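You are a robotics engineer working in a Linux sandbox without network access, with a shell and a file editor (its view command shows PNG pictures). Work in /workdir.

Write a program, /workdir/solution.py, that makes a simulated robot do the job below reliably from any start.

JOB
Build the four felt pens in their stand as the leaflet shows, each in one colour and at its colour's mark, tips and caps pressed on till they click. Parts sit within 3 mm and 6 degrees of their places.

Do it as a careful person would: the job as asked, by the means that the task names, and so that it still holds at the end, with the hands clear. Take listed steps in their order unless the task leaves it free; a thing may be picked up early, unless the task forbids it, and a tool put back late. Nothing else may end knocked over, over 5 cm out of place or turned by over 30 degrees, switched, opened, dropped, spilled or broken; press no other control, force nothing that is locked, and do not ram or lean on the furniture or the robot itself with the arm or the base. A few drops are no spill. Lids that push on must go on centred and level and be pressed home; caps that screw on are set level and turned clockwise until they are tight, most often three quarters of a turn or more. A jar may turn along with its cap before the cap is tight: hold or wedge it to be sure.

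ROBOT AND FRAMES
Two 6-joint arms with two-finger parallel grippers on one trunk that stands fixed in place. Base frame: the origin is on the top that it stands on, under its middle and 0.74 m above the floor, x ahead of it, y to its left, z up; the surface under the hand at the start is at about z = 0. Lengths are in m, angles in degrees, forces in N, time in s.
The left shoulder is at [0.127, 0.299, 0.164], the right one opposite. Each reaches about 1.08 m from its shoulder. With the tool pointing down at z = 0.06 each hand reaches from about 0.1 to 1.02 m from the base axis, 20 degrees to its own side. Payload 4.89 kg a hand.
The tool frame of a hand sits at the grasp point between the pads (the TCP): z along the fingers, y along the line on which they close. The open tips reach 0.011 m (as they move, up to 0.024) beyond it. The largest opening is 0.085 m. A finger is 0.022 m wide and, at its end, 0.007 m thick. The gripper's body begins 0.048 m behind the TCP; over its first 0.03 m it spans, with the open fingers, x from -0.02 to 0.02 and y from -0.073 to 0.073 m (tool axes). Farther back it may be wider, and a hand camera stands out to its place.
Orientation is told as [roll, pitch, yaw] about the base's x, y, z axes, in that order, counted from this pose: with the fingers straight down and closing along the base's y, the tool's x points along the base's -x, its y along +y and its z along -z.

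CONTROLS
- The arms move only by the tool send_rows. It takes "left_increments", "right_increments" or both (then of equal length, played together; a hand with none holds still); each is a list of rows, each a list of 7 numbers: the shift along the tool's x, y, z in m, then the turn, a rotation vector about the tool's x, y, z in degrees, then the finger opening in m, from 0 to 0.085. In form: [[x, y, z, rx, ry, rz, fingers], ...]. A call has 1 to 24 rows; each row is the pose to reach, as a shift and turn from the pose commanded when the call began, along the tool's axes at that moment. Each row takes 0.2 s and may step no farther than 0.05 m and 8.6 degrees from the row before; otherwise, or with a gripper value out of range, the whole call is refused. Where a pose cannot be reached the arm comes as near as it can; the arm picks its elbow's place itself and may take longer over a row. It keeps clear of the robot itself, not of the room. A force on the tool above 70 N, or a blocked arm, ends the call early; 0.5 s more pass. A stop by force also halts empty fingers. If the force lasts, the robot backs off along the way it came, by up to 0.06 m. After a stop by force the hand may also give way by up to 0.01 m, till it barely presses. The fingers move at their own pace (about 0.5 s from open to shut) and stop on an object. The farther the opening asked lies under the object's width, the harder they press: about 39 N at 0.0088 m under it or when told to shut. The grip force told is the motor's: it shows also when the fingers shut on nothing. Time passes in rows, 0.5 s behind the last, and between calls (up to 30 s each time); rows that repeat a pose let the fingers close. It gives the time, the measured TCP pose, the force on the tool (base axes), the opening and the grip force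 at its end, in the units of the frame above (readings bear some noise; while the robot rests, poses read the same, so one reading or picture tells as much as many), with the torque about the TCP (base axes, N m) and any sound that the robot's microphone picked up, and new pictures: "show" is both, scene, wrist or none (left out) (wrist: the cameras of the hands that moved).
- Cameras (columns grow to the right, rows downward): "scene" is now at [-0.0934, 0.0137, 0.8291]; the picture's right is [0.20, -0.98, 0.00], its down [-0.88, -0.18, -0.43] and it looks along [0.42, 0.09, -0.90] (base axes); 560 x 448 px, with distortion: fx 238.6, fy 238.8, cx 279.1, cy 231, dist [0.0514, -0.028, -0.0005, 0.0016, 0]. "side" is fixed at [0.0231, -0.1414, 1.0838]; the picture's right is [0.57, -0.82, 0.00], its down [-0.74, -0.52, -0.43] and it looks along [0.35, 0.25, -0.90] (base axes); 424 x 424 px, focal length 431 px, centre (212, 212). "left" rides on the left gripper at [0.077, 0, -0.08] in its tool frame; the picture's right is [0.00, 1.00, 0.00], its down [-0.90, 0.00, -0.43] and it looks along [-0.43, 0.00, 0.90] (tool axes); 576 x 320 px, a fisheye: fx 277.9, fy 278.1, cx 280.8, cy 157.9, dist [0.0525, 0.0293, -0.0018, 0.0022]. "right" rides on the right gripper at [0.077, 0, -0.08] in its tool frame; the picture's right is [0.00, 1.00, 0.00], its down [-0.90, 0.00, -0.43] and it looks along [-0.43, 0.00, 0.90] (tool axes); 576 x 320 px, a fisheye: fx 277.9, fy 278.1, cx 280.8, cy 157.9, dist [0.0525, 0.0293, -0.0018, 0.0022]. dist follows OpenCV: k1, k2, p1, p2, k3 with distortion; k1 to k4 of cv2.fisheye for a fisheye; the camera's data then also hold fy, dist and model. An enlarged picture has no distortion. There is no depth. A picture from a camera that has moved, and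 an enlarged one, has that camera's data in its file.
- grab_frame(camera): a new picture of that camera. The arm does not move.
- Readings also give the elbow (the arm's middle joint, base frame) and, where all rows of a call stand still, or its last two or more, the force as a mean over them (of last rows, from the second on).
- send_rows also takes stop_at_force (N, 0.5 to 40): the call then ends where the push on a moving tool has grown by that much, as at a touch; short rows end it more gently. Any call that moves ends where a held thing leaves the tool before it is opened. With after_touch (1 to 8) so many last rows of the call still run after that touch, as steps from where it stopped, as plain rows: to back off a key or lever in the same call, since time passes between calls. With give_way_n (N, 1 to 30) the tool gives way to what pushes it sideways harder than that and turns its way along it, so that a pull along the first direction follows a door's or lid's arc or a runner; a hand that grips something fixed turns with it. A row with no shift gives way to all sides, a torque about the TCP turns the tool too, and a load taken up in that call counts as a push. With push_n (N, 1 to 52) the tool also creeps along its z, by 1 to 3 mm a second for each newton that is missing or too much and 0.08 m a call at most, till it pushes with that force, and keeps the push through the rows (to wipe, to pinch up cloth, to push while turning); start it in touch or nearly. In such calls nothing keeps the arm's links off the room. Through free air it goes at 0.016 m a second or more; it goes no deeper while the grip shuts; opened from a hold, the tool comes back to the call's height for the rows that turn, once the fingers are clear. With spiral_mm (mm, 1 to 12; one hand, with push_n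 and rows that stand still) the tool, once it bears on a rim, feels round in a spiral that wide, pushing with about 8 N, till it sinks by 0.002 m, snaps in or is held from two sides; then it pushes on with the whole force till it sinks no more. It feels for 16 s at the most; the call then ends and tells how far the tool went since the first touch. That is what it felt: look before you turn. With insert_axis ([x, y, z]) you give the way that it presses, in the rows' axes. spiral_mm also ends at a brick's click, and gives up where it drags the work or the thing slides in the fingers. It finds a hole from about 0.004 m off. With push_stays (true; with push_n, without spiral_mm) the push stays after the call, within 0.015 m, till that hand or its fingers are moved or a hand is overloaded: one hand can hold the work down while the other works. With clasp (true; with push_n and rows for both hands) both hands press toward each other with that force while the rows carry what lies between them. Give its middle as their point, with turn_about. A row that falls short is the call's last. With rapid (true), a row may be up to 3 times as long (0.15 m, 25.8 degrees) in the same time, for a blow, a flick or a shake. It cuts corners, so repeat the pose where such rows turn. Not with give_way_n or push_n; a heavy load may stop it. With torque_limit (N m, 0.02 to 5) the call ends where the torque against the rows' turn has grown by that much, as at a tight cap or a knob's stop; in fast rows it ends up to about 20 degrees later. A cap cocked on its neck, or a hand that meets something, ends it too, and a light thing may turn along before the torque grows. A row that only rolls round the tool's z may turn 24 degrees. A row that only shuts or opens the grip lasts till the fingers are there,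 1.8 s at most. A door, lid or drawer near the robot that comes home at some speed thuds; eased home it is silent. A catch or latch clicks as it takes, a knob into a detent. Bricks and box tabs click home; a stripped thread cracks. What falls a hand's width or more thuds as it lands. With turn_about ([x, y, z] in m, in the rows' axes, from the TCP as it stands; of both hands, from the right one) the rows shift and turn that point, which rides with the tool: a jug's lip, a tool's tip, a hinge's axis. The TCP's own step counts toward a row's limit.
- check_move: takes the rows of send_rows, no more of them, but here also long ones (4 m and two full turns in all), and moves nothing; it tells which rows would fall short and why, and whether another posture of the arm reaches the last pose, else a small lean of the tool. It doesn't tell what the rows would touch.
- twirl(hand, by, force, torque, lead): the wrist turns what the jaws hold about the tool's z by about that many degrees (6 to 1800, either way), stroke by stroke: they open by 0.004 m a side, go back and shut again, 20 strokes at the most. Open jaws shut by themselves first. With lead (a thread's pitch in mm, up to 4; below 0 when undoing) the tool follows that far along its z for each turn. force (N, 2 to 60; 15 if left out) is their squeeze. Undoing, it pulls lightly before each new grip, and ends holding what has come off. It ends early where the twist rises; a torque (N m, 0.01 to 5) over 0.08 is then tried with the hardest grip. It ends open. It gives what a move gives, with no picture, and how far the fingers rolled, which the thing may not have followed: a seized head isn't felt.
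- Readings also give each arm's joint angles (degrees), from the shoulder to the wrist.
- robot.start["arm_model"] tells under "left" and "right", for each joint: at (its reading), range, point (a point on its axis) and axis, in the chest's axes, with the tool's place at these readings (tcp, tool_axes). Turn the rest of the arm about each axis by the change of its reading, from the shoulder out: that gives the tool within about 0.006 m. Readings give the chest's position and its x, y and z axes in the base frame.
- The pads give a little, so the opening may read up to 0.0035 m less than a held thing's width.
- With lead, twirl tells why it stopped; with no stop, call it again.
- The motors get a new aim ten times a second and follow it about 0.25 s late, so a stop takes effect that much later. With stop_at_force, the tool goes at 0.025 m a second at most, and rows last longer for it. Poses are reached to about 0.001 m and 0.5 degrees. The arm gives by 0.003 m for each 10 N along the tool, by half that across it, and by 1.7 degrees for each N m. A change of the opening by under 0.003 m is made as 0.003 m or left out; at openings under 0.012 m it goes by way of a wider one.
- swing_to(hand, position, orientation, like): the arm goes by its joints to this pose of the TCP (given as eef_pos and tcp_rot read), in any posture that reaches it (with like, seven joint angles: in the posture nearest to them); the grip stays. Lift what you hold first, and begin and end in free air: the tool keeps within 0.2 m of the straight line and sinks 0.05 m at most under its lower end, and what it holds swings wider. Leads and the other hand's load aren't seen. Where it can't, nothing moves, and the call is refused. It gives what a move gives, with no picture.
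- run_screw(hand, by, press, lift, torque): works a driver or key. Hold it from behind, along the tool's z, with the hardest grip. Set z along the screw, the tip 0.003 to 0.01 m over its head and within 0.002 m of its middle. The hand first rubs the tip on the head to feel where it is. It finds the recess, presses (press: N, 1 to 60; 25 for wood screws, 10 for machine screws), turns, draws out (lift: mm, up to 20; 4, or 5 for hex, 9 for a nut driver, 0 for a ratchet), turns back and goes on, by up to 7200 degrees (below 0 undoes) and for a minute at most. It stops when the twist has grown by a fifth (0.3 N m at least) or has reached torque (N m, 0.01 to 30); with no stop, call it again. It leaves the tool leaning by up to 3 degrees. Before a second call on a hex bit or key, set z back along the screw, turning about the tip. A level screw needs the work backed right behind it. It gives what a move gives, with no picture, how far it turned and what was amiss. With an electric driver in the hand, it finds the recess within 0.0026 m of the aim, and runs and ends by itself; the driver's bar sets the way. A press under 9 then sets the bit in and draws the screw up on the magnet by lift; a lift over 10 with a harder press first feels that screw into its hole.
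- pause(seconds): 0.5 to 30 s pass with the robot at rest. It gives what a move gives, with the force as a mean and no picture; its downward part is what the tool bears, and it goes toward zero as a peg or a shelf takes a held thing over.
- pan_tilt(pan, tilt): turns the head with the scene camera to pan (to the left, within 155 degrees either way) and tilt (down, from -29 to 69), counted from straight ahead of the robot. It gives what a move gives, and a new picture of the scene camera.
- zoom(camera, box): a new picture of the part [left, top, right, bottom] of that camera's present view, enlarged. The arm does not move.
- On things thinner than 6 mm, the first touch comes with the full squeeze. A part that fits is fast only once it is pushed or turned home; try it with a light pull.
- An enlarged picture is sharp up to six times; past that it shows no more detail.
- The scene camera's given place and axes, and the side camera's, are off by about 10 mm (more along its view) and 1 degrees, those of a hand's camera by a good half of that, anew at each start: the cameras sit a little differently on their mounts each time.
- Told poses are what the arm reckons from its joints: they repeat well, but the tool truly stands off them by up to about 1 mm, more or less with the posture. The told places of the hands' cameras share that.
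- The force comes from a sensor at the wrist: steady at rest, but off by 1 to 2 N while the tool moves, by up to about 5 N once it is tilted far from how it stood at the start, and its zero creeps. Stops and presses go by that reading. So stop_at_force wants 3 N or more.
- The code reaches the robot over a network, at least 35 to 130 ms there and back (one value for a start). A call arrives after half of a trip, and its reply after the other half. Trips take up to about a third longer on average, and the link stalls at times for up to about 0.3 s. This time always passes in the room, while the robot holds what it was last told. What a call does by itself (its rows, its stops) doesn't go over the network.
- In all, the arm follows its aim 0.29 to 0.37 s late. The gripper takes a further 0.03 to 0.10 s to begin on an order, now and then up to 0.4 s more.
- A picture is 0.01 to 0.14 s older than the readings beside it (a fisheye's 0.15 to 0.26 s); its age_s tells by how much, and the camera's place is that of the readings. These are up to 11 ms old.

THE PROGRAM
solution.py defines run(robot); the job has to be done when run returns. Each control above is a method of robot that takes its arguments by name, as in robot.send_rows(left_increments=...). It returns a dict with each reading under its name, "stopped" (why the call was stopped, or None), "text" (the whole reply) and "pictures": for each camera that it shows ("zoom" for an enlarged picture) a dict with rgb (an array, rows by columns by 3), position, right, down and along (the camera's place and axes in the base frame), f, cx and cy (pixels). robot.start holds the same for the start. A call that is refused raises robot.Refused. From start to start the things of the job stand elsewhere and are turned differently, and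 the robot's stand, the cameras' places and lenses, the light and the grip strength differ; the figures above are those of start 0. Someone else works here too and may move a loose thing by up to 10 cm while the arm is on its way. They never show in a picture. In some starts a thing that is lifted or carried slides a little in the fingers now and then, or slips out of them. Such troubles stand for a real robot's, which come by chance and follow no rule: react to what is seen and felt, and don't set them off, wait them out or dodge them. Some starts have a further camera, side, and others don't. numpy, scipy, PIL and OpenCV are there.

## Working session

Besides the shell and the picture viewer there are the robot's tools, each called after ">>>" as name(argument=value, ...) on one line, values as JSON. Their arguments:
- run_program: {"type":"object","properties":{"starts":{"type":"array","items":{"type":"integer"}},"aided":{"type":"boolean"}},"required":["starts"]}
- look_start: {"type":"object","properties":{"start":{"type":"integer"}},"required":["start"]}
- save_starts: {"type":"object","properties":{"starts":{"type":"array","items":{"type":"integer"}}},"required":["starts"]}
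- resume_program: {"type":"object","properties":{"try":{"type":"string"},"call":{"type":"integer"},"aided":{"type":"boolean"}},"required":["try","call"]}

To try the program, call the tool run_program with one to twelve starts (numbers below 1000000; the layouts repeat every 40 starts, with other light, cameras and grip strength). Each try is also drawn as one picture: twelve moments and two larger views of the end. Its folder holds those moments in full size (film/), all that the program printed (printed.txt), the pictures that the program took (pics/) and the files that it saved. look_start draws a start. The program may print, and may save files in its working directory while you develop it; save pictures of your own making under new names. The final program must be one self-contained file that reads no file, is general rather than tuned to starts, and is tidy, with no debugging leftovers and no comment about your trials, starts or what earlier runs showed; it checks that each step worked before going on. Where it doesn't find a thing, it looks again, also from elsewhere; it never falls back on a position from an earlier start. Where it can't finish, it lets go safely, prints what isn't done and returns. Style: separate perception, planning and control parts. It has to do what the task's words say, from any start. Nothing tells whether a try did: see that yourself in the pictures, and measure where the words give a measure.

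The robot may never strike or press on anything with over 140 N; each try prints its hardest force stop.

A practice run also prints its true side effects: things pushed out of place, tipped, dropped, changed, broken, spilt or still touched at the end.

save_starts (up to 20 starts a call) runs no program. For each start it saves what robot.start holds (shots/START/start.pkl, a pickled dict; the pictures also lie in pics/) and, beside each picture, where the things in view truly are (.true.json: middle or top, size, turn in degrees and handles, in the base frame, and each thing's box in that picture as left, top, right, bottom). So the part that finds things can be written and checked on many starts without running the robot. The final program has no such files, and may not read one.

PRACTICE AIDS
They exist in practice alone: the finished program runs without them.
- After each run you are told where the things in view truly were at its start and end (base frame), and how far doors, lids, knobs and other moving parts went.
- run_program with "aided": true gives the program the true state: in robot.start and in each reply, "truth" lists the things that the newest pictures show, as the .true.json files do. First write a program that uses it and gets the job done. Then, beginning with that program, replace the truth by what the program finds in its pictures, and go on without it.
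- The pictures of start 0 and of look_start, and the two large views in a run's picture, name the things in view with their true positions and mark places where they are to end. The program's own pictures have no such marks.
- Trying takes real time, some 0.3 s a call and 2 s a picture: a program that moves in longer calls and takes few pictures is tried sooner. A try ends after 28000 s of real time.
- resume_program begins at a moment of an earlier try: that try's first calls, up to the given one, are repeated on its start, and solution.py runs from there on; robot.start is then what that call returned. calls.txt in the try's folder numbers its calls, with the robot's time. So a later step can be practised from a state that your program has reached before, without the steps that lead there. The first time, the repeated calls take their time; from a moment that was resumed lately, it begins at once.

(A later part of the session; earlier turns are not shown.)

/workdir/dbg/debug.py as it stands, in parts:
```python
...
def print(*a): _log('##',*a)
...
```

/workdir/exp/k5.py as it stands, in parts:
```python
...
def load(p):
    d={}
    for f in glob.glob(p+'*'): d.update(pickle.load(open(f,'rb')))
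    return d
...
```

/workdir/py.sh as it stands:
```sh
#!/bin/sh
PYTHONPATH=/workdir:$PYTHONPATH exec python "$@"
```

```bash
cd /workdir && cat src/25_robot.py; cat src/40_planning.py
```

```text
# ======================================================================================
# Model of the robot
# ======================================================================================

FINGERS_DOWN = np.diag([-1.0, 1.0, -1.0])
WIDE_OPEN = 85 * MM
PAD_HALF_WIDTH = 11 * MM
CAMERA_PLACE = np.array([77, 0, -80]) * MM
CAMERA_GAZE = 12 * DEG  # from the tool's z to the middle of what the fingers leave in view
NEAREST_WALLS = np.array([0.6, 0.64])  # the walls ahead and to the left are at least this far


def fixtures(walls):
    """The head's mast on its foot, the walls ahead and to the left, and the shelf ahead."""
    x, y = walls
    mast = [([-0.15, -0.025, 0], [0.015, 0.025, 1]), ([-0.15, -0.06, 0.7], [-0.01, 0.06, 1]),
            ([-0.04, -0.028, 0.08], [0.075, 0.028, 0.108])]
    room = [([x, -2, 0], [1, 2, 1]), ([-1, y, 0], [1, 2, 1]), ([x - 0.42, -2, 0.645], [1, 2, 1])]
    return [Rod(0 * UP, 0.08 * UP, 0.049)] + [Box(np.eye(4), *corners) for corners in mast + room]


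def fingertip(opening):
    """How far the fingers reach beyond the TCP."""
    return (24.2 - 13 * ramp(opening, 12 * MM, WIDE_OPEN) ** 2.2) * MM


def finger_boxes(frame, opening):
    """The pads and their backs, then the links behind them."""
    inner, tip = opening / 2 / MM, fingertip(opening) / MM
    sections = [(11, inner, inner + 7, tip, -14), (11, inner + 7, inner + 13.5, tip - 6.5, -14),
                (14, inner + 2, inner + 22, -4, -14), (18, inner, inner + 32, -14, -32),
                (20, 0, min(inner + 45, 75), -32, -48)]
    return [Box(frame, *np.array([[-x, sign * near, front], [x, sign * far, back]]) * MM)
            for x, near, far, front, back in sections for sign in (-1, 1)]


@lru_cache(maxsize=None)
def hand_skin(opening):
    """Points on the hand in the tool's frame, each with the room it needs around it."""
    fingers = finger_boxes(np.eye(4), opening)
    body = [Box(np.eye(4), np.array(low) * MM, np.array(high) * MM) for low, high in (
        ([-20, -73, -100], [20, 73, -48]), ([-56, -25, -120], [-30, 25, -82]),
        ([65, -22, -117], [100, 22, -82]), ([30, -22, -120], [65, 22, -100]))]
    sections = (fingers[:4], 3.7, 0), (fingers[4:], 9, 3), (body, 13, 6)
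    groups = [(box.skin(spacing * MM), room * MM)
              for boxes, spacing, room in sections for box in boxes]
    groups.append((Rod(-0.1 * UP, -0.2 * UP, 0.038).spine(0.02), 0.045))
    return (np.vstack([points for points, _ in groups]),
            np.concatenate([np.full(len(points), room) for points, room in groups]))


class Posture:
    """How an arm stands, by six numbers that change as smoothly as its joints do.

    They are: the azimuth of the arm's plane, the wrist's reach in it, the TCP's height, the
    tool's pitch in that plane, its splay out of it and its roll.
    """

    UPPER_ARM, FOREARM, WRIST_LINK, HAND, OFFSET = 0.425, 0.392, 0.1, 0.242, 0.134

    def __init__(self, base, values):
        self.base, self.values = base, values
        azimuth, self.reach, height, self.pitch, self.splay, self.roll = values
        self.out, across = heading(azimuth), heading(azimuth + np.pi / 2)
        self.inward = -np.sign(base[1]) * across
        self.link = np.cos(self.pitch) * self.out + np.sin(self.pitch) * UP
        z = np.cos(self.splay) * np.cross(across, self.link) + np.sin(self.splay) * across
        x = -turn(self.roll * z) @ self.link
        self.wrist = base + self.reach * self.out + self.OFFSET * self.inward
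        self.wrist[2] = height - self.HAND * z[2]
        self.frame = pose(np.c_[x, np.cross(z, x), z], self.wrist + self.HAND * z)
        self.cuff = self.wrist - self.WRIST_LINK * self.link - self.OFFSET * self.inward
        self.span = norm(self.cuff - base)

    @classmethod
    def holding(cls, base, frame):
        x, z = frame[:3, 0], frame[:3, 2]
        wrist = frame[:3, 3] - cls.HAND * z - base
        reach = np.sqrt(max(norm(wrist[:2]) ** 2 - cls.OFFSET ** 2, 0))
        azimuth = bearing(wrist) + np.sign(base[1]) * np.arctan2(cls.OFFSET, reach)
        across = heading(azimuth + np.pi / 2)
        link = unit(np.cross(z, across))
        return cls(base, np.array([azimuth, reach, frame[2, 3],
                                   np.arctan2(z @ heading(azimuth), -z[2]), np.arcsin(z @ across),
                                   np.arctan2(np.cross(x, link) @ z, -x @ link)]))

    @cached_property
    def upper_rods(self):
        """The column, shoulder, upper arm and forearm."""
        line = unit(self.cuff - self.base)
        along = (self.UPPER_ARM ** 2 - self.FOREARM ** 2 + self.span ** 2) / (2 * self.span)
        above = np.cross(line, np.cross(UP, self.out))
        elbow = self.base + along * line + np.sqrt(max(self.UPPER_ARM ** 2 - along ** 2, 0)) * above
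        beside = self.OFFSET * self.inward
        return [Rod(self.base * [1, 1, 0], self.base + 0.06 * UP, 0.075),
                Rod(self.base, self.base + 0.2 * self.inward, 0.06),
                Rod(self.base + beside, elbow + beside, 0.05), Rod(elbow, self.cuff, 0.04)]

    @cached_property
    def wrist_rods(self):
        return [Rod(self.cuff - 0.055 * self.inward, self.cuff + self.OFFSET * self.inward, 0.04),
                Rod(self.wrist - 0.155 * self.link, self.wrist, 0.04),
                Rod(*apply(self.frame, [-0.3 * UP, -0.1 * UP]), 0.04)]

    @cached_property
    def wrist_points(self):
        return np.vstack([rod.spine(0.025) for rod in self.wrist_rods])

    @property
    def arm_skin(self):
        """Points along the wrist and forearm, each with the room it needs, more near the work."""
        forearm = self.upper_rods[3].spine(0.04)
        extra = np.r_[np.zeros(len(self.wrist_points)), ramp(forearm[:, 2], 0.4, 0.3)]
        return np.vstack([self.wrist_points, forearm]), 0.055 + 0.025 * extra

    @cached_property
    def ease(self):
        """How far the arm is from its limits and from touching itself, roughly in m."""
        points, rooms = (values[::-5] for values in hand_skin(WIDE_OPEN))
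        hand = apply(self.frame, points)
        return min(self.span - 0.155, 0.805 - self.span, self.reach - 0.118,
                   0.2 * (171 * DEG - abs(self.roll)), 0.2 * (65 * DEG - abs(self.splay)),
                   *((rod.distance(hand) - rooms).min() - gap
                     for rod, gap in zip(self.upper_rods, (0, 0, 0.047, 0.005))),
                   *(rod.distance(self.wrist_points).min() - 0.055 for rod in self.upper_rods[:3]))

    @property
    def solids(self):
        """The space that the other arm has to keep out of."""
        column, *links = self.upper_rods
        hand = Rod(*apply(self.frame, [-0.13 * UP, 0.03 * UP]), 0.1)
        return [column] + [Rod(rod.centre - (rod.half + 0.02) * rod.axis,
                               rod.centre + (rod.half + 0.02) * rod.axis, rod.radius + 0.012)
                           for rod in (*links, *self.wrist_rods, hand)]


# ======================================================================================
# Planning
# ======================================================================================

ROW_SHIFT, ROW_TURN = 0.045, 8 * DEG  # the most that one row of a move may do
CARRYING_SHIFT = 0.025  # the same with a part in the fingers
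HOVER = 22 * MM  # the gap at which a hand stops to look before it goes down
CRUISE_HEIGHT = 0.142  # a hand and its load travel above this, clear of a finished pen
WAITING_HEIGHT = 0.3
FINGER_GAP = 1.2 * MM  # the least room between a finger and what it passes
VIEWING_GAP = 18 * MM  # the same for a hand that only goes to look
GROUND_GAP = 1.3 * MM  # between the fingertips and what a part lies on
TWISTING_OPENING = 30 * MM
TWIST_LIMITS = np.array([150, 90, 45, 20]) * DEG  # the less room, the less a cap is turned at once
ROLLING_LEANS = np.array([0, 12, 24, 36]) * DEG
YAWS = np.arange(0, 360, 15) * DEG
# Angles in degrees between the fingers and a part that they hold, each with its cost.
FITTING_SLANTS = {0: 0, 20: 0.3, -20: 0.5, 45: 0.6, 55: 1, -45: 1.2, 35: 1.3, 65: 1.6, -60: 1.8}
LAYING_SLANTS = {sign * (90 + off): abs(off) / 40 for sign in (-1, 1) for off in range(-40, 41, 10)}


class World:
    """What is known of the things on the table."""

    def __init__(self):
        self.stand = self.rack = self.board = self.leaflet = None
        self.walls = NEAREST_WALLS
        self.holes = {}  # colour: number of its hole in the stand
        self.loose = {}  # (shape, colour): the part, where it was last seen
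        self.built = {colour: [] for colour in COLOURS}  # colour: the shapes fitted so far

    @property
    def blocks(self):
        return [block for block in (self.stand, self.rack, self.board) if block]

    def seated(self, shape, colour):
        return self.stand.seated(shape, colour, self.holes[colour])

    def place(self, key):
        """Notes that a part, told by its shape and colour, is now in its pen."""
        self.loose.pop(key, None)
        self.built[key[1]].append(key[0])

    def neighbours(self, part):
        """The loose parts close to a part, nearest first, but for its like in their holders."""
        near = [each for each in self.loose.values() if norm(each.middle - part.middle) < 0.07
                and each.key != part.key and not (each.upright and each.shape is part.shape)]
        return sorted(near, key=lambda each: norm(each.middle - part.middle))

    def pens(self, but=None):
        """The pens in the stand as solids, as far as they are built."""
        return [solid for colour, shapes in self.built.items() if colour != but
                for shape in shapes if shape is not CORE
                for solid in self.seated(shape, colour).solids]

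    def solids(self, but=None):
        """All that is in the way, except one pen (by colour) or one part (by shape and colour)."""
        things = [*self.blocks, self.leaflet] + [p for key, p in self.loose.items() if key != but]
        return [*fixtures(self.walls), *self.pens(but),
                *(solid for thing in things if thing for solid in thing.solids)]


class Space:
    """The free space of one arm among some solids."""

    def __init__(self, base, solids):
        self.base, self.solids = base, solids
        self.centres = np.array([solid.centre for solid in solids])
        self.extents = np.array([solid.extent for solid in solids])

    def room(self, points, radii, enough=0.02):
        """The least gap between balls about these points and the solids, up to `enough`."""
        middle = points.mean(0)
        spread = (norm(points - middle) + radii).max()
        near = np.flatnonzero(norm(self.centres - middle) - self.extents - spread < enough)
        return min([enough] + [(self.solids[k].distance(points) - radii).min() for k in near
                               if self.solids[k].distance(middle) - spread < enough])

    def part_room(self, part, enough=0.02):
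        return min(self.room(rod.spine(5 * MM), rod.radius, enough) for rod in part.solids)

    def load_room(self, load, frame):
        """The room around a held part, which has to keep well away from the arm that holds it."""
        own_arm = Space(self.base, Posture.holding(self.base, frame).upper_rods)
        part = moved(load, frame)
        return min(self.part_room(part) - 4 * MM, own_arm.part_room(part, 0.05) - 0.024)

    def clearance(self, frame, opening, leeway=0):
        """The least room around the arm and hand; far below zero if the pose cannot be taken."""
        posture = Posture.holding(self.base, frame)
        points, rooms = hand_skin(round(opening, 3))
        points = apply(frame, points)
        if posture.ease < -leeway or (points[:, 2] - rooms).min() < -MM:
            return -1.0
        (arm, girths), shoulder = posture.arm_skin, posture.upper_rods[1].spine(0.03)
        return min(self.room(points[rooms == 0], 0), self.room(points[rooms > 0], rooms[rooms > 0]),
                   self.room(arm, girths), (arm[:, 2] - girths).min() - 0.005,
                   self.room(shoulder, 0.065))

    def way_down(self, frame, opening, height):
        """The least room on the way straight down to a frame from this far above it."""
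        least = np.inf
        for lift in (0, *np.arange(height, 0, -0.025)):
            least = min(least, self.clearance(shifted(frame, lift * UP), opening))
            if least < 0:
                break
        return least

    def strain(self, frame, room):
        """A cost for a pose that is tight for the hand or for the arm."""
        ease = Posture.holding(self.base, frame).ease
        return 2 * ramp(room, 4 * MM, 0) + 0.3 * ramp(room, 0.02, 0) + ramp(ease, 0.04, 0)

    def routes(self, start, goal, openings, load=None, gap=6 * MM):
        """Free ways to above a goal, each as the frame to rise to and the rows across from there.

        `openings` are those of the fingers at both ends.
        """
        def is_free(frame, gap):
            return (self.clearance(frame, max(openings), 8 * MM - gap) > gap
                    and (not load or self.load_room(load, frame) > gap))

        if self.clearance(goal, openings[1]) < min(gap, 0):
            return
        cruise = max(start[2, 3], goal[2, 3])
        if norm((goal - start)[:2, 3]) > 0.02:
            cruise = CRUISE_HEIGHT + max(overhang(each, load) for each in (start, goal))
        tried = set()
        for height in cruise + np.array([0, 0.02, 0.05, 0.09, 0.14, -0.025, -0.05, -0.075]):
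            lifts = tuple(max(height - frame[2, 3], 0) for frame in (start, goal))
            first, last = shifted(start, lifts[0] * UP), shifted(goal, lifts[1] * UP)
            if (lifts not in tried and is_free(first, gap) and is_free(last, gap + 2 * MM)
                    and self.way_down(goal, openings[1], lifts[1]) > min(gap, 0)):
                for path in sweeps(self.base, first, last):
                    rows = eased(path, CARRYING_SHIFT)
                    if all(is_free(frame, gap) for frame in rows):
                        yield first, rows if load else eased(path, ROW_SHIFT)
                        break
            tried.add(lifts)


def lowest_fingertip(frame):
    return apply(frame, fingertip(0) * UP)[2] - PAD_HALF_WIDTH * abs(frame[2, 0])


def overhang(frame, load):
    """How far the fingers, or what they hold, reach below the TCP."""
    ends = apply(frame, [load.at(0), load.top])[:, 2] if load else []
    return frame[2, 3] - min([lowest_fingertip(frame), *ends])


def eased(frame_at, row_shift):
    """Rows along a path, given as a function from 0 to 1, that start and end gently."""
    count = 1
    while True:
        shares = np.linspace(0, 1, count + 1)
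        frames = [frame_at(share) for share in shares - 0.07 * np.sin(2 * np.pi * shares)]
        excess = max(max(norm(b[:3, 3] - a[:3, 3]) / row_shift,
                         norm(turn_vector(b[:3, :3] @ a[:3, :3].T)) / ROW_TURN)
                     for a, b in zip(frames, frames[1:]))
        if excess <= 1 and count > 1:
< truncated lines 298-330 >
...st_posture(base, load=None):
    """Where an arm waits: beside the work, or, the right one when empty, turned away from it."""
    azimuth, reach = (np.sign(base[1]) * 28, 0.36) if load or base[1] > 0 else (-160, 0.48)
    return Posture(base, np.array([azimuth * DEG, reach, WAITING_HEIGHT, 0, 0, 0]))


def viewpoints(space, present, target, offset):
    """Tool frames that aim the hand's camera at a target from about this offset, best first."""
    base, aim = space.base, swing(-UP, -unit(offset))
    hand, rooms = hand_skin(WIDE_OPEN)
    axes = [aim @ turn(yaw * UP) @ turn([0, CAMERA_GAZE, 0]) @ FINGERS_DOWN for yaw in YAWS[::2]]
    roll = Posture.holding(base, present).roll
    for eye in (target + stretch * offset for stretch in (1, 1.2, 1.5)):
        postures = [Posture.holding(base, pose(each, eye - each @ CAMERA_PLACE)) for each in axes]
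        postures.sort(key=lambda each: abs(each.roll - roll) + 2 * ramp(each.ease, 0.04, 0))
        for posture in postures:
            hidden = any(rod.hides(eye, around(target, 0.025)).any() for rod in posture.upper_rods)
            if (posture.ease > 0 and not hidden
                    and space.room(apply(posture.frame, hand), rooms) > VIEWING_GAP):
                yield posture.frame


def sight_lines(part, solids):
    """Offsets from which none of the solids hides a lying part, best first."""
    back = np.array([part.at(0), part.middle, part.top]) + part.shape.radius * UP
    for lean, side in itertools.product((20, 32, 8), (55, -125, 125, -55, 90, -90, 0, 180)):
        aside = np.tan(lean * DEG) * heading(bearing(part.axis) + side * DEG)
        offset = 0.22 * unit(UP + aside)
        if not any(solid.hides(part.middle + offset, back).any() for solid in solids):
            yield offset


def camera_pose(eye, yaw, lean):
    """The tool frame with its camera at `eye`, leaning and turned from looking straight down."""
    axes = turn(yaw * UP) @ turn([0, CAMERA_GAZE - lean, 0]) @ FINGERS_DOWN
    return pose(axes, eye - axes @ CAMERA_PLACE)


def survey_poses(base, repeat):
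    """Spots that cover an arm's half of the table, each with a tool frame high above it.

    Repeated searches cover more of the table, each time from somewhere else.
    """
    spots = [(0.32, y) for y in (0.48, 0.32, 0.16, 0)]
    if repeat:
        spots += [(0.12, y) for y in (0, 0.17, 0.34, 0.58)] + [(0.32, 0.64)]
        spots += [(0.54, y) for y in (0.6, 0.42, 0.24)]
    for x, y in np.array(spots) * [1, np.sign(base[1])]:
        eye = np.array([np.clip(x, 0.3, 0.43), min(y, 0.44), 0.39 if x < 0.4 else 0.365])
        eye += bool(repeat) * 0.04 * heading(2.4 * repeat)
        yield np.array([x, y, 0]), camera_pose(eye, 0, np.arctan2(x - eye[0], eye[2]))


def calibration_poses(stand):
    """Tool frames that show the stand from many sides and in several parts of the picture."""
    sights = ((0, 0, 0.33, 0.11), (0, 0, 0.33, -0.11), (0, -22, 0.3, 0), (0, 30, 0.27, 0),
              (70, 5, 0.3, 0.08), (-70, 5, 0.3, -0.08))
    for spin, scale in ((0, 1), (-35, 0.85), (35, 0.85)):
        for yaw, lean, distance, aside in sights[::-1] if spin else sights:
            yaw, lean = (yaw + spin) * DEG, lean * DEG
            offset = turn(yaw * UP) @ turn([0, -lean, 0]) @ [0, aside, distance]
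            yield camera_pose(stand.middle + scale * offset, yaw, lean)


@dataclass(frozen=True, eq=False)
class Grasp:
    """A way to take a part: the tool's frame, and the part as it then sits in that frame."""

    frame: np.ndarray
    held: Part
    width: float
    opening: float
    cost: float

    @property
    def lift(self):
        """How far over the grasp the fingers are clear of the part and it of its holder."""
        part = moved(self.held, self.frame)
        highest = max(part.top[2], part.at(0)[2]) + part.shape.radius * norm(part.axis[:2])
        return HOVER + highest - lowest_fingertip(self.frame)


def side_hold(slant, depth):
    """A part's frame in the tool, its foot where it meets the pads, and the pads' length on it.

    The part's axis slants from the tool's -z; the pads' corner reaches `depth` beyond it.
    """
    sign = 1 if slant >= 0 else -1
    axis = np.array([-np.sin(slant), 0, -np.cos(slant)])
    belly = sign * np.array([-np.cos(slant), 0, np.sin(slant)])
    corner = np.array([np.copysign(PAD_HALF_WIDTH, belly[0]), 0, fingertip(0)])
    line = corner - depth * belly + np.arange(-30, 30, 0.25)[:, None] * MM * axis
    chord = line[(np.abs(line[:, 0]) <= PAD_HALF_WIDTH) & (line[:, 2] <= fingertip(0))]
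    across = np.array([0.0, 1.0, 0.0])
    return pose(np.c_[np.cross(across, axis), across, axis], chord[0]), norm(chord[-1] - chord[0])


def side_grasps(part, to_fit, lean=0.0):
    """Grasps across a part's waist: those that can fit it, or those that can lay it down.

    The hand may lean sideways, about the axis of a lying part.
    """
    shape, axis = part.shape, part.axis
    depth = min(shape.radius - GROUND_GAP, 7 * MM) - (shape.radius + 0.01) * abs(lean)
    if part.upright:
        axis, closings = np.sign(axis[2]) * UP, heading(YAWS)
        depth = PAD_HALF_WIDTH if to_fit else depth
    else:
        closings = [sign * turn(lean * axis) @ unit(np.cross(UP, axis)) for sign in (-1, 1)]
    for slant, cost in (FITTING_SLANTS if to_fit else LAYING_SLANTS).items():
        hold, chord = side_hold(slant * DEG, depth)
        best = shape.grip[0] if to_fit else shape.waist.mean() - chord / 2
        for entry in best + np.array([0] if part.upright else range(-30, 31, 3)) * MM:
            contact = min(entry + chord, shape.waist[1]) - max(entry, shape.waist[0])
            if contact < 5 * MM or (to_fit and entry < shape.grip[1]):
                continue
            held = replace(part, frame=shifted(hold, -entry * hold[:3, 2]))
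            for closing in closings:
                frame = pose(np.c_[np.cross(closing, axis), closing, axis],
                             part.at(entry) - entry * axis) @ inverse(held.frame)
                if -frame[2, 2] > np.cos(57 * DEG):
                    yield Grasp(frame, held, 2 * shape.radius, 2 * (shape.radius + shape.clip),
                                cost + 2 * abs(entry - best) / np.ptp(shape.waist) + 15 * abs(lean))


def end_grasps(part):
    """Grasps of a lying cap or ink core by its two ends; the hand may lean about its axis."""
    shape = part.shape
    if shape not in (CAP, CORE) or abs(part.axis[2]) > 0.2:
        return
    for sign, x, lean in itertools.product((-1, 1), np.array([0, -5, 5]) * MM,
                                           np.array([0, -20, 20]) * DEG):
        closing = sign * unit(part.axis * [1, 1, 0])
        axes = np.c_[np.cross(closing, -UP), closing, -UP] @ turn([0, lean, 0])
        corner = PAD_HALF_WIDTH * abs(axes[2, 0]) + x * axes[2, 0]
        depth = min((shape.radius - GROUND_GAP - corner) / np.cos(lean), 6 * MM)
        if depth > 2.5 * MM:
            frame = pose(axes, part.middle - axes @ [x, 0, fingertip(shape.length) - depth])
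            yield Grasp(frame, moved(part, inverse(frame)), shape.length, shape.length + 2 * MM,
                        1.5 + 100 * abs(x) + 3 * abs(lean))


def laying_grasps(part):
    """Grasps with which a part can at least be taken to another spot."""
    leans = [0] if part.upright else [0, -11 * DEG, 11 * DEG]
    grasps = [grasp for lean in leans for grasp in side_grasps(part, False, lean)]
    return [*grasps, *end_grasps(part)]


def free_grasps(space, grasps):
    """Those of the grasps that have room, each with its fingers opened to suit, best first."""
    waiting = []
    for grasp in sorted(grasps, key=lambda each: each.cost):
        while waiting and waiting[0].cost < grasp.cost:
            yield waiting.pop(0)
        room = space.way_down(shifted(grasp.frame, 2 * FINGER_GAP * UP), grasp.opening, grasp.lift)
        if (room > 2 * FINGER_GAP and space.clearance(grasp.frame, grasp.opening) > 0
                and space.load_room(grasp.held, shifted(grasp.frame, CRUISE_HEIGHT * UP)) > 0.008):
            hemmed_in = space.way_down(grasp.frame, grasp.opening, 0.2) < 0
            cost = grasp.cost + space.strain(grasp.frame, room / 2) + 3 * hemmed_in
            waiting.append(replace(grasp, opening=grasp.opening + min(room, 12 * MM), cost=cost))
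            waiting.sort(key=lambda each: each.cost)
    yield from waiting


def entry_depth(shape):
    """How far a part goes down from where it first meets its place till it is seated."""
    rim = {BARREL: Stand.hole_depth, CAP: TIPPED.length}.get(shape, BARREL.length)
    return rim - shape.seat


def release_opening(shape):
    return 2 * (shape.radius + shape.clip) + 10 * MM


def finger_stop(frame, shape, seat):
    """How far over its seat a part has to be let go, so that the fingers clear the barrel."""
    rim = seat.at(entry_depth(shape))[2]
    return max(rim + 2 * MM - lowest_fingertip(frame), 0) if shape is CORE else 0


def fittings(space, held, seat):
    """Tool frames in which a held part would sit in its seat, best first."""
    found = []
    for yaw in YAWS:
        frame = pose(turn(yaw * UP), seat.at(0)) @ inverse(held.frame)
        stop = finger_stop(frame, held.shape, seat)
        room = space.way_down(shifted(frame, stop * UP), release_opening(held.shape),
                              entry_depth(held.shape) + HOVER - stop)
        if room > 3 * MM:
            posture = Posture.holding(space.base, frame)
            found.append((space.strain(frame, room) + 0.1 * abs(posture.roll), frame))
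    return [frame for _, frame in sorted(found, key=lambda entry: entry[0])]


def direct_grasps(part, seat, space, seat_space):
    """Grasps with which a part can be taken where it is and put into its seat."""
    fits = {}
    grasps = [grasp for each in part.alike for grasp in side_grasps(each, to_fit=True)]
    for grasp in free_grasps(space, grasps):
        key = grasp.held.frame.round(4).tobytes()
        if key not in fits:
            fits[key] = bool(fittings(seat_space, grasp.held, seat))
        if fits[key]:
            yield grasp


def layings(space, held, present):
    """Tool frames that put a held part on a free spot of the table, handy for a direct grasp.

    A part that is held along the fingers is stood on its foot; any other is laid on its side.
    """
    down, height = -held.axis, held.shape.length / 2
    if down[2] < np.cos(30 * DEG):
        down, height = unit(UP - held.axis[2] * held.axis), held.shape.radius
    level = swing(down, -UP)
    spots = [np.array([x, y, height])
             for x in np.arange(0.14, 0.47, 0.02) for y in np.arange(-0.5, 0.51, 0.02)]
    costs = [norm(spot - present[:3, 3]) + 0.3 * ramp(norm((spot - space.base)[:2]), 0.36, 0.25)
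             - 12 * space.room(spot[None], held.shape.length / 2, 0.04) for spot in spots]
    roll = Posture.holding(space.base, present).roll
    for spot in (spots[k] for k in np.argsort(costs)[:200]):
        found = []
        for axes in (turn(yaw * UP) @ level for yaw in YAWS[::2]):
            frame = pose(axes, spot - axes @ held.middle)
            if (space.part_room(moved(held, frame)) > 0.015
                    and space.way_down(frame, laying_opening(held), 0.04) > 4 * MM):
                options = [g for g in side_grasps(moved(held, frame), to_fit=True) if g.cost < 0.7]
                follow = next(free_grasps(space, options), None)
                if follow and follow.cost < 1.3:
                    twist = abs(Posture.holding(space.base, frame).roll - roll)
                    found.append((follow.cost + space.strain(frame, 1) + 0.1 * twist, frame))
        yield from (frame for _, frame in sorted(found, key=lambda entry: entry[0])[:2])


def laying_opening(held):
    return release_opening(held.shape) if abs(held.axis[1]) < 0.5 else held.shape.length + 0.012


def rolling_strokes(part, way, travel, lean):
    """Strokes that roll a part this far along `way`, with the hand leaning that way.

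    Each is a cost, the tool frame at the first touch and the shift from there.
    """
    shape, tilt = part.shape, turn(lean * np.cross(UP, way))
    for yaw, slide, late in itertools.product(YAWS, np.array([0, -4, 4]) * MM, (0, 1)):
        half = PAD_HALF_WIDTH - 4 * MM * np.sin(yaw) ** 2
        ahead = 3 * MM - half if late else half - travel - 2 * MM
        lowest = shape.radius * (1 + np.cos(lean)) - (ahead + travel + half) * np.sin(lean)
        if travel < 1.4 * half and lowest > 3 * MM and (lean or not late):
            offset = tilt @ (ahead * way + (shape.radius + fingertip(0)) * UP)
            frame = pose(tilt @ turn((bearing(-way) + yaw) * UP) @ FINGERS_DOWN,
                         part.at(shape.waist.mean() + slide) + offset)
            yield 0.1 * abs(slide) + 0.02 * lean - half, frame, travel * (way + tilt @ way)


def rolls(space, part):
    """Strokes of the shut fingers over a lying part that roll it into the open, best first."""
    def openness(shift):
        waist = part.at(part.shape.waist.mean())[None] + shift
        return sum(space.room(waist + height * UP, 0, 0.065) for height in (0, 0.06))

    found = []
    for sign, travel in itertools.product((-1, 1), np.array([15, 11, 8, 5, 3]) * MM):
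        way = sign * unit(np.cross(UP, part.axis))
        rolled = replace(part, frame=shifted(part.frame, travel * way))
        gain = openness(travel * way) - openness(0)
        if gain > MM and space.part_room(rolled) > min(space.part_room(part), 0) - MM:
            found += [(cost - gain, frame, shift) for lean in ROLLING_LEANS
                      for cost, frame, shift in rolling_strokes(part, way, travel, lean)]
    for _, frame, shift in sorted(found, key=lambda entry: entry[0]):
        ends = frame, shifted(frame, shift)
        if all(space.way_down(end, 0, HOVER) > FINGER_GAP for end in ends):
            yield frame, shift


def upright_grips(space, tip_point, yaws, opening, twist=0.0):
    """Upright tool frames with the fingertips at a point and room to twist, best first."""
    found = []
    for yaw in yaws:
        frame = pose(turn(yaw * UP) @ FINGERS_DOWN, tip_point + fingertip(0) * UP)
        roll = Posture.holding(space.base, frame).roll
        room = min(space.way_down(turned(frame, turn(angle * UP), tip_point), opening, 0.04)
                   for angle in np.linspace(0, twist, int(abs(twist) / 0.5) + 2))
        if room > 3 * MM and abs(roll - twist) < 170 * DEG:
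            found.append((space.strain(frame, room) + 0.1 * abs(roll - twist / 2), frame))
    return [frame for _, frame in sorted(found, key=lambda entry: entry[0])]


def twisting_grips(space, cap, clip, angle):
    """Upright tool frames that hold a standing cap beside its clip and can turn it, best first."""
    return [frame for askew in np.array([0, -16, 16, -32, 32]) * DEG
            for frame in upright_grips(space, cap.at(30 * MM), clip + askew + [0, np.pi],
                                       TWISTING_OPENING, angle)]
```

```bash
cd /workdir && grep -n "def drawn_back" -B22 -A14 src/40_planning.py; grep -n "def sweeps" -A22 src/40_planning.py; cat src/50_control.py; ls runs/040_start30 runs/040_start30/pics | head -60
```

```text
167-    """Rows along the straight line from one tool frame to another."""
168-    shift, spin = goal[:3, 3] - start[:3, 3], turn_vector(goal[:3, :3] @ start[:3, :3].T)
169-    return eased(lambda share: pose(turn(share * spin) @ start[:3, :3],
170-                                    start[:3, 3] + share * shift), row_shift)
171-
172-
173-def sweeps(base, start, goal):
174-    """Paths along which the joints turn smoothly: the direct one, then ever wider detours.
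175-
176-    On a detour the arm is drawn in or raised midway, or the hand is first set upright.
177-    """
178-    def curve(second, third):
179-        return lambda t: Posture(base, (1 - t) ** 2 * ((1 - t) * first + 3 * t * second)
180-                                 + t ** 2 * (3 * (1 - t) * third + t * last)).frame
181-
182-    first, last = ends = np.array([Posture.holding(base, each).values for each in (start, goal)])
183-    for tuck, arch in ((0, 0), (0.09, 0), (0.2, 0), (-0.07, 0.07), (0, 0.16)):
184-        yield curve(*np.linspace(first, last, 4)[1:3] + [0, -tuck, arch, 0, 0, 0])
185-    for reach in (0.45, 0.3):
186-        yield curve(*ends * [1, 0, 1, 0, 0, 1] + [0, reach, 0, 0, 0, 0])
187-
188-
189:def drawn_back(frame):
190-    """The nearest tool frame that is above the leaflet, and clear of the walls and the shelf."""
191-    return pose(frame[:3, :3], [min(frame[0, 3], 0.52), min(frame[1, 3], 0.45), WAITING_HEIGHT])
192-
193-
194-def rest_posture(base, load=None):
195-    """Where an arm waits: beside the work, or, the right one when empty, turned away from it."""
196-    azimuth, reach = (np.sign(base[1]) * 28, 0.36) if load or base[1] > 0 else (-160, 0.48)
197-    return Posture(base, np.array([azimuth * DEG, reach, WAITING_HEIGHT, 0, 0, 0]))
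198-
199-
200-def viewpoints(space, present, target, offset):
201-    """Tool frames that aim the hand's camera at a target from about this offset, best first."""
202-    base, aim = space.base, swing(-UP, -unit(offset))
203-    hand, rooms = hand_skin(WIDE_OPEN)
173:def sweeps(base, start, goal):
174-    """Paths along which the joints turn smoothly: the direct one, then ever wider detours.
175-
176-    On a detour the arm is drawn in or raised midway, or the hand is first set upright.
177-    """
178-    def curve(second, third):
179-        return lambda t: Posture(base, (1 - t) ** 2 * ((1 - t) * first + 3 * t * second)
180-                                 + t ** 2 * (3 * (1 - t) * third + t * last)).frame
181-
182-    first, last = ends = np.array([Posture.holding(base, each).values for each in (start, goal)])
183-    for tuck, arch in ((0, 0), (0.09, 0), (0.2, 0), (-0.07, 0.07), (0, 0.16)):
184-        yield curve(*np.linspace(first, last, 4)[1:3] + [0, -tuck, arch, 0, 0, 0])
185-    for reach in (0.45, 0.3):
186-        yield curve(*ends * [1, 0, 1, 0, 0, 1] + [0, reach, 0, 0, 0, 0])
187-
188-
189-def drawn_back(frame):
190-    """The nearest tool frame that is above the leaflet, and clear of the walls and the shelf."""
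191-    return pose(frame[:3, :3], [min(frame[0, 3], 0.52), min(frame[1, 3], 0.45), WAITING_HEIGHT])
192-
193-
194-def rest_posture(base, load=None):
195-    """Where an arm waits: beside the work, or, the right one when empty, turned away from it."""
# ======================================================================================
# Control
# ======================================================================================

ROWS_PER_CALL = 20
FEELING_HEIGHT = 0.1  # fingers that go down below this height do so slowly, minding the force
TOUCH_FORCE, BUMP_FORCE, PRESS_FORCE = 4, 9, 52
ARM_GIVE = 0.3 * MM  # for each newton
LIGHT_PUSH = 2, 7  # the forces between which it is felt how much a thing gives


class Setback(Exception):
    """A step did not go as planned, so the job has to look again and try anew."""


class Arm:
    """One arm: its readings, the pose it was last told, and the part in its fingers."""

    def __init__(self, robot, side):
        start = robot.start
        self.robot, self.side, self.reading = robot, side, start
        self.base = np.add(start["arm_model"][side]["point"][0], start["chest position"])
        picture = start["pictures"].get(side) or robot.grab_frame(camera=side)["pictures"][side]
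        self.camera = HandCamera(picture)
        self.mount = inverse(self.frame) @ camera_frame(picture)
        self.aim, self.opening = self.frame, WIDE_OPEN
        self.load = None  # in the tool's frame
        self.clicks = 0

    @property
    def frame(self):
        turns = Rotation.from_euler("xyz", self.reading[self.side + "_tcp_rot"], degrees=True)
        return pose(turns.as_matrix() @ FINGERS_DOWN, self.reading[self.side + "_eef_pos"])

    @property
    def force(self):
        return np.array(self.reading[self.side + "_force"])

    @property
    def width(self):
        return self.reading[self.side + "_grip_width"]

    def call(self, control, **arguments):
        try:
            reply = getattr(self.robot, control)(**arguments)
        except self.robot.Refused as refusal:
            raise Setback(f"a call was refused ({refusal})") from refusal
        self.reading = {**self.reading, **reply}
        self.clicks += any(sound in reply["text"] for sound in ("snap", "click"))
        return reply

    def rows(self, frames):
        """The argument that tells these tool frames, counted from the pose told last."""
        rows, last = [], np.zeros(3)
        for frame in frames:
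            change = inverse(self.aim) @ frame
            spin = turn_vector(change[:3, :3])
            last = min(spin, spin - 2 * np.pi * unit(spin), key=lambda each: norm(each - last))
            rows.append([float(value) for value in (*change[:3, 3], *last / DEG, self.opening)])
        return {self.side + "_increments": rows}

    def can_follow(self, frames):
        picks = np.unique(np.linspace(0, len(frames) - 1, 24).round().astype(int))
        try:
            reply = self.robot.check_move(**self.rows([frames[k] for k in picks]))
        except self.robot.Refused:
            return False
        return "fall short" not in reply["text"]

    def follow(self, frames, **options):
        """Moves through tool frames; tells whether it came to the end."""
        for first in range(0, len(frames), ROWS_PER_CALL):
            batch = frames[first:first + ROWS_PER_CALL]
            reply = self.call("send_rows", **self.rows(batch), **options)
            leant = "leant" in reply["text"]
            if leant:
                print(f"The {self.side} arm leant on something.")
            if leant or reply["stopped"] or "out of reach" in reply["text"]:
                self.settle()
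                return False
            self.aim = batch[-1]
        return True

    def settle(self):
        """Lets the arm come to rest and counts further moves from where it then is."""
        self.call("pause", seconds=0.5)
        self.aim = self.frame

    def feel(self, goal, force=TOUCH_FORCE, pace=2.5 * MM):
        """Goes slowly in a straight line; tells whether it came there without a touch."""
        return self.follow(straight(self.aim, goal, pace), stop_at_force=force)

    def sound_out(self, frame, force, beyond=5 * MM):
        """Goes down on what is expected at a frame; returns how much higher it is met."""
        if self.feel(shifted(frame, 3 * MM * UP), force, 6 * MM):
            self.feel(shifted(frame, -beyond * UP), force, 1.5 * MM)
        return self.frame[2, 3] - frame[2, 3]

    def rise(self, height):
        """Goes straight up, at first slowly."""
        clear = shifted(self.aim, min(height, 0.02) * UP)
        rows = straight(self.aim, clear, 8 * MM) + straight(clear, shifted(self.aim, height * UP))
        if not self.follow(rows):
            raise Setback("the hand was stopped on its way up")

    def set_fingers(self, opening):
        self.opening = opening
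        self.follow([self.aim] * 2)

    def grip(self, width):
        """Shuts the fingers on a thing of about this width, meeting it gently."""
        for opening in (*np.arange(width - 2 * MM, self.opening - 3 * MM, 3.5 * MM)[2::-1], 0):
            self.set_fingers(opening)

    def travel(self, space, frames, opening, height):
        """Goes to a height over the first frame that it can get to; returns its number, or None."""
        openings = self.width, self.width if opening is None else opening
        for number, frame in enumerate(frames):
            goal = shifted(frame, height * UP)
            for raised, rows in space.routes(self.aim, goal, openings, self.load):
                if self.can_follow(straight(self.aim, raised) + rows + straight(rows[-1], frame)):
                    self.arrive(raised, rows, goal, opening)
                    return number
        return None

    def go_over(self, raised, rows, goal, opening=None):
        """Goes up, across and down without cutting the corners; tells whether it came to the end.

        The fingers take their new opening only once the hand is up.
        """
        if raised[2, 3] > self.aim[2, 3] + MM and not self.follow(straight(self.aim, raised)):
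            return False
        self.opening = self.opening if opening is None else opening
        return self.follow(rows + 2 * rows[-1:] + straight(rows[-1], goal))

    def arrive(self, raised, rows, goal, opening):
        """Follows a route and goes down to its goal, near the table slowly."""
        slow = min(FEELING_HEIGHT - lowest_fingertip(goal), rows[-1][2, 3] - goal[2, 3])
        above = shifted(goal, slow * UP) if slow > MM else goal
        if not (self.go_over(raised, rows, above, opening)
                and (above is goal or self.feel(goal, BUMP_FORCE, 7 * MM))):
            raise Setback("the hand was stopped on its way")

    def look(self, points):
        """An enlarged picture of these points."""
        self.settle()
        box = self.camera.box_around(local(self.aim @ self.mount @ self.camera.correction, points))
        picture = self.call("zoom", camera=self.side, box=box)["pictures"]["zoom"]
        return View(picture, self.camera, finger_boxes(self.aim, self.width + MM))

    def press(self, floor, unloaded, least_give=0.0):
        """Pushes down step by step till a click is heard, and takes the push off again.

        It gives up at the greatest force or when the TCP has come down to `floor`. `unloaded`
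        is the upward force that is read while the hand touches nothing. It tells False, without
        pushing harder, if what it met gave less than `least_give` to a light push.
        """
        start, clicks = self.frame, self.clicks
        pushes, heights = [0.0], [start[2, 3]]

        def step(height):
            drift = np.clip((self.frame - start)[:3, 3] * [1, 1, 0], -MM, MM)
            self.follow([shifted(self.aim, height * UP - 0.5 * drift)] * 2)
            return self.force[2] - unloaded

        for _ in range(30):
            push = step(-1.5 * MM)
            pushes.append(max(push, pushes[-1] + 1e-3))
            heights.append(self.frame[2, 3])
            give = np.ptp(np.interp(LIGHT_PUSH, pushes, heights))
            blocked = push > LIGHT_PUSH[1] and give < least_give
            if blocked or self.clicks > clicks or push > PRESS_FORCE or heights[-1] < floor:
                break
        for _ in range(12):
            if push > 0.7:
                push = step(np.clip(push * ARM_GIVE, 0.5 * MM, 4 * MM))
        return not blocked


runs/040_start30:
calls.txt
film
film.png
pics
printed.txt
solution.py

runs/040_start30/pics:
000_left.json
000_left.png
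000_right.json
000_right.png
000_scene.json
000_scene.png
000_side.json
000_side.png
```

>>> save_starts(starts=[30])

```text
shots/30: start.pkl, pics/000_scene.true.json, pics/000_right.true.json, pics/000_left.true.json, pics/000_side.true.json
```

```bash
cd /workdir && sed -n 1,60p dev.py; ls shots | sort -n | tr '\n' ' '; cat > exp/s30.py <<'EOF'
from dev import *
import pickle
S=[]
for d in sorted(glob.glob('shots/*'),key=lambda x:int(x.split('/')[1])):
    try: s=pickle.load(open(d+'/start.pkl','rb'))
    except Exception as e: continue
    print(d, s['left_eef_pos'], s['left_tcp_rot'], s['left_joint angles'], '|', s['right_eef_pos'], s['right_tcp_rot'], s['right_joint angles'])
EOF
./py.sh exp/s30.py
```

```text
import glob,json,pickle,sys,time,types
import numpy as np,cv2
S=types.ModuleType('S');sys.modules['S']=S
for f in sorted(glob.glob('/workdir/src/*.py')): exec(compile(open(f).read(),f,'exec'),S.__dict__)
globals().update({k:v for k,v in S.__dict__.items() if not k.startswith('__')})
np.set_printoptions(precision=1,suppress=True,linewidth=170)
def pic(f):
    p=json.load(open(f.replace('.png','.json')));p['rgb']=cv2.imread(f)[:,:,::-1].copy();return p
def zooms(run): return sorted(glob.glob(f'/workdir/runs/{run}/pics/*zoom.png'),key=lambda f:int(f.split('/')[-1].split('_')[0]))
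def truth(st):
    seen={}
    for f in glob.glob(f'/workdir/shots/{st%40}/pics/*.true.json'):
        for t in json.load(open(f))['things']: seen[(t['name'],tuple(t['centre']))]=t
    return list(seen.values())
def draw(view,things,out=None,scale=1,screens=()):
    im=cv2.resize(np.clip(view.raw[...,::-1],0,255).astype(np.uint8),None,fx=scale,fy=scale,interpolation=cv2.INTER_CUBIC)
    for t in things:
        if t is None: continue
        p,_=t.outline(local(t.frame,view.eye));p=apply(t.frame,p);p=p[view.sees(p,screens)]
        for u in (view.project(p)+.5)*scale-.5: cv2.circle(im,(int(round(u[0])),int(round(u[1]))),0,(255,0,255),-1)
    if out: cv2.imwrite(out,im)
    return im
import re
class Run:
    "views of a logged run under its calibration"
    def __init__(s,name):
        s.name=name;s.start,s.rec=pickle.load(open(f'/workdir/runs/{name}/rec.pkl','rb'));s.files=zooms(name)
        s.cams={k:HandCamera(s.start['pictures'][k]) for k in('left','right')};s.z=[];last={}
        for n,kw,r in s.rec:
            if isinstance(r,str): continue
            if n=='zoom': s.z.append((kw['camera'],r['pictures']['zoom'],last))
            elif 't' in r: last=r
        L=[l for l in open(f'/workdir/runs/{name}/log.txt') if ' calib ' in l and 'None' not in l]
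        for l in L:
            side=s.z[int(l.split()[2][1:])][0]
            _,t,r=[np.array(x.split(),float) for x in re.findall(r'\[(.*?)\]',l)];s.cams[side].correction=pose(turn(r*DEG),t*MM)
        s.o=int(' walls ' in open(f'/workdir/runs/{name}/log.txt').read())
        for k,c in s.cams.items(): c.set_balance([s.view(i) for i in range(s.o,8+s.o) if s.z[i][0]==k])
    def tool(s,i):
        side,p,r=s.z[i];return pose(Rotation.from_euler('xyz',r[side+'_tcp_rot'],degrees=True).as_matrix()@FINGERS_DOWN,r[side+'_eef_pos'])
    def view(s,i):
        side,p,r=s.z[i];return View({**p,'rgb':cv2.imread(s.files[i])[:,:,::-1].copy()},s.cams[side],finger_boxes(s.tool(i),r[side+'_grip_width']+MM))
def sheet(ims,out='/workdir/pics/m.png',cols=3,w=512):
    ims=[cv2.resize(i,(w,int(w*i.shape[0]/i.shape[1])),interpolation=cv2.INTER_AREA) for i in ims];h=max(i.shape[0] for i in ims)
    ims=[np.pad(i,((0,h-i.shape[0]),(0,0),(0,0))) for i in ims];ims+=[ims[0]*0]*(-len(ims)%cols)
    cv2.imwrite(out,np.vstack([np.hstack(ims[k:k+cols]) for k in range(0,len(ims),cols)]))
class Clean:
    "views of a clean run; calibration is redone from its pictures"
    def __init__(s,name):
        s.files=zooms(name);f=f'/tmp/clean_{name}.pkl'
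        s.cams={k:HandCamera(pic(f'/workdir/runs/{name}/pics/000_{k}.png')) for k in('left','right')}
        try:
            for k,(b,c) in pickle.load(open(f,'rb')).items(): s.cams[k].balance,s.cams[k].correction=b,c
        except FileNotFoundError:
            for k,a,b in (('left',1,16),('right',5,9)):
                s.cams[k].set_balance([s.view(i,k) for i in range(a,a+4)]);assert calibrate(s.cams[k],[s.view(i,k) for i in range(b,b+7)])
            pickle.dump({k:(c.balance,c.correction) for k,c in s.cams.items()},open(f,'wb'))
    def view(s,i,side): return View(pic(s.files[i]),s.cams[side])
    def blocks(s):
        V=[s.view(i,'left' if i<5 else 'right') for i in range(1,9)];st=find_stand(V);return [st,*find_holders(V,st)]
0 1 2 3 4 5 6 7 8 9 10 11 12 13 14 15 16 17 18 19 30 shots/0 [0.5553, 0.5406, 0.3194] [0.0, 0.0, 0.0] [-28.9, 0.1, 0.0, 93.9, 94.0, 90.0, -28.9] | [0.4742, -0.0235, 0.3462] [0.0, 0.0, 0.0] [30.2, 8.9, 0.0, 80.5, 89.4, 90.0, 30.2]
shots/1 [0.5333, 0.1734, 0.3309] [0.0, 0.0, -0.1] [12.9, 3.3, 0.0, 88.9, 92.3, 90.0, 12.9] | [0.6426, -0.2656, 0.2909] [0.0, 0.0, 0.0] [2.0, 13.4, 0.0, 83.2, 96.6, 90.0, 2.0]
shots/2 [0.5675, 0.5562, 0.2737] [-0.1, 0.0, 0.0] [-29.8, 3.1, 0.0, 97.5, 100.6, 90.0, -29.8] | [0.3875, 0.0209, 0.3379] [0.0, 0.0, 0.0] [39.2, 5.5, 0.0, 85.6, 91.0, 90.0, 39.2]
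shots/3 [0.6244, 0.4266, 0.311] [0.0, 0.0, 0.1] [-14.4, 7.8, 0.0, 86.9, 94.7, 90.0, -14.3] | [0.4688, -0.0796, 0.3372] [0.0, -0.1, -0.1] [25.2, 3.0, 0.0, 88.3, 91.4, 90.0, 25.3]
shots/4 [0.5318, 0.3956, 0.3011] [0.0, 0.0, 0.0] [-13.5, -4.9, 0.0, 101.4, 96.5, 90.0, -13.5] | [0.5463, -0.1286, 0.334] [0.0, -0.1, 0.0] [17.3, 7.9, 0.0, 83.4, 91.4, 90.0, 17.2]
shots/5 [0.5443, 0.4196, 0.3351] [-0.1, 0.0, 0.0] [-16.0, -3.6, 0.0, 95.2, 91.6, 89.9, -16.1] | [0.5539, -0.0888, 0.3084] [0.1, -0.1, 0.0] [20.8, 11.9, 0.0, 82.4, 94.4, 89.9, 20.8]
shots/6 [0.5865, 0.4641, 0.2921] [0.0, 0.0, 0.0] [-19.5, 3.1, 0.0, 94.9, 98.0, 90.0, -19.5] | [0.5583, -0.0548, 0.3134] [-0.1, 0.0, 0.1] [23.8, 15.2, 0.0, 77.5, 92.8, 90.1, 23.7]
shots/7 [0.4307, 0.1985, 0.3551] [0.0, 0.0, 0.0] [12.8, -11.0, 0.0, 98.7, 87.6, 90.0, 12.8] | [0.5892, -0.1809, 0.2875] [0.0, -0.1, 0.1] [11.0, 10.3, 0.0, 87.4, 97.8, 90.0, 10.9]
shots/8 [0.5445, 0.2508, 0.2534] [0.0, 0.0, 0.1] [4.2, 2.0, 0.0, 101.8, 103.9, 90.0, 4.2] | [0.6583, -0.3058, 0.2606] [0.0, 0.0, 0.1] [-1.9, 14.8, 0.0, 85.8, 100.6, 90.0, -1.9]
shots/9 [0.4259, 0.4878, 0.2893] [0.1, 0.0, 0.1] [-31.6, -19.8, 0.0, 114.6, 94.8, 90.0, -31.5] | [0.4743, 0.0242, 0.292] [0.0, 0.0, 0.0] [34.3, 14.0, 0.0, 82.2, 96.2, 90.0, 34.3]
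shots/10 [0.5821, 0.2832, 0.3303] [0.0, -0.1, 0.0] [0.3, 4.1, 0.0, 88.2, 92.5, 90.0, 0.3] | [0.5089, -0.2363, 0.3261] [0.0, 0.0, 0.0] [6.2, -3.4, 0.0, 96.4, 92.9, 90.0, 6.2]
shots/11 [0.5904, 0.3186, 0.3465] [0.0, 0.0, 0.0] [-3.6, 4.2, 0.0, 85.7, 89.9, 90.0, -3.6] | [0.5693, -0.1778, 0.3423] [0.0, 0.0, 0.0] [11.7, 7.6, 0.0, 82.6, 90.2, 90.0, 11.7]
shots/12 [0.6148, 0.4959, 0.2524] [0.0, 0.0, 0.0] [-21.6, 8.4, 0.0, 94.9, 103.3, 90.0, -21.6] | [0.6041, -0.143, 0.2807] [0.0, 0.0, 0.0] [14.3, 14.6, 0.0, 83.1, 97.8, 90.0, 14.4]
shots/13 [0.6333, 0.3783, 0.2793] [0.0, 0.0, 0.0] [-9.3, 9.8, 0.0, 89.2, 99.0, 90.0, -9.3] | [0.5466, -0.126, 0.2956] [0.1, 0.0, 0.0] [17.5, 8.5, 0.0, 88.4, 96.9, 89.9, 17.5]
shots/14 [0.5475, 0.3306, 0.3132] [0.0, 0.0, 0.0] [-5.3, -1.8, 0.0, 96.7, 94.9, 90.0, -5.3] | [0.5463, -0.1283, 0.3425] [0.0, 0.0, 0.0] [17.3, 7.9, 0.0, 82.1, 90.1, 90.0, 17.3]
shots/15 [0.5756, 0.1436, 0.3232] [0.0, 0.0, 0.0] [14.9, 10.6, 0.0, 81.8, 92.4, 90.0, 14.9] | [0.4747, -0.2986, 0.3549] [0.0, 0.0, 0.0] [-1.8, -11.0, 0.0, 98.7, 87.8, 90.0, -1.8]
shots/16 [0.5175, 0.2171, 0.291] [0.0, 0.0, 0.0] [8.4, -0.8, 0.0, 99.0, 98.3, 90.0, 8.3] | [0.5097, -0.2347, 0.3157] [0.0, 0.0, 0.0] [6.4, -3.1, 0.0, 97.6, 94.5, 90.0, 6.4]
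shots/17 [0.5181, 0.2164, 0.3427] [0.0, 0.0, 0.0] [8.5, -1.2, 0.0, 91.8, 90.6, 90.0, 8.5] | [0.5256, -0.1959, 0.2592] [0.0, 0.0, -0.1] [10.7, 2.3, 0.0, 100.6, 102.9, 90.0, 10.7]
shots/18 [0.6218, 0.281, 0.3031] [0.0, 0.0, 0.1] [0.5, 9.9, 0.0, 85.7, 95.5, 90.0, 0.6] | [0.6002, -0.197, 0.3126] [0.0, 0.0, 0.0] [9.2, 10.6, 0.0, 83.4, 94.0, 90.0, 9.2]
shots/19 [0.4679, 0.3085, 0.3521] [0.0, -0.1, -0.1] [-3.2, -12.4, 0.0, 100.2, 87.9, 90.0, -3.3] | [0.5408, -0.1495, 0.3381] [0.0, 0.0, 0.0] [15.3, 5.9, 0.0, 85.1, 91.0, 90.0, 15.4]
shots/30 [0.2049, 0.7901, 0.2901] [0.0, 0.0, 0.0] [-88.3, -15.8, 0.0, 111.8, 96.0, 90.0, -88.3] | [0.5513, 0.1031, 0.2517] [0.0, 0.0, 0.0] [36.1, 30.4, 0.0, 65.0, 95.4, 90.0, 36.1]
```

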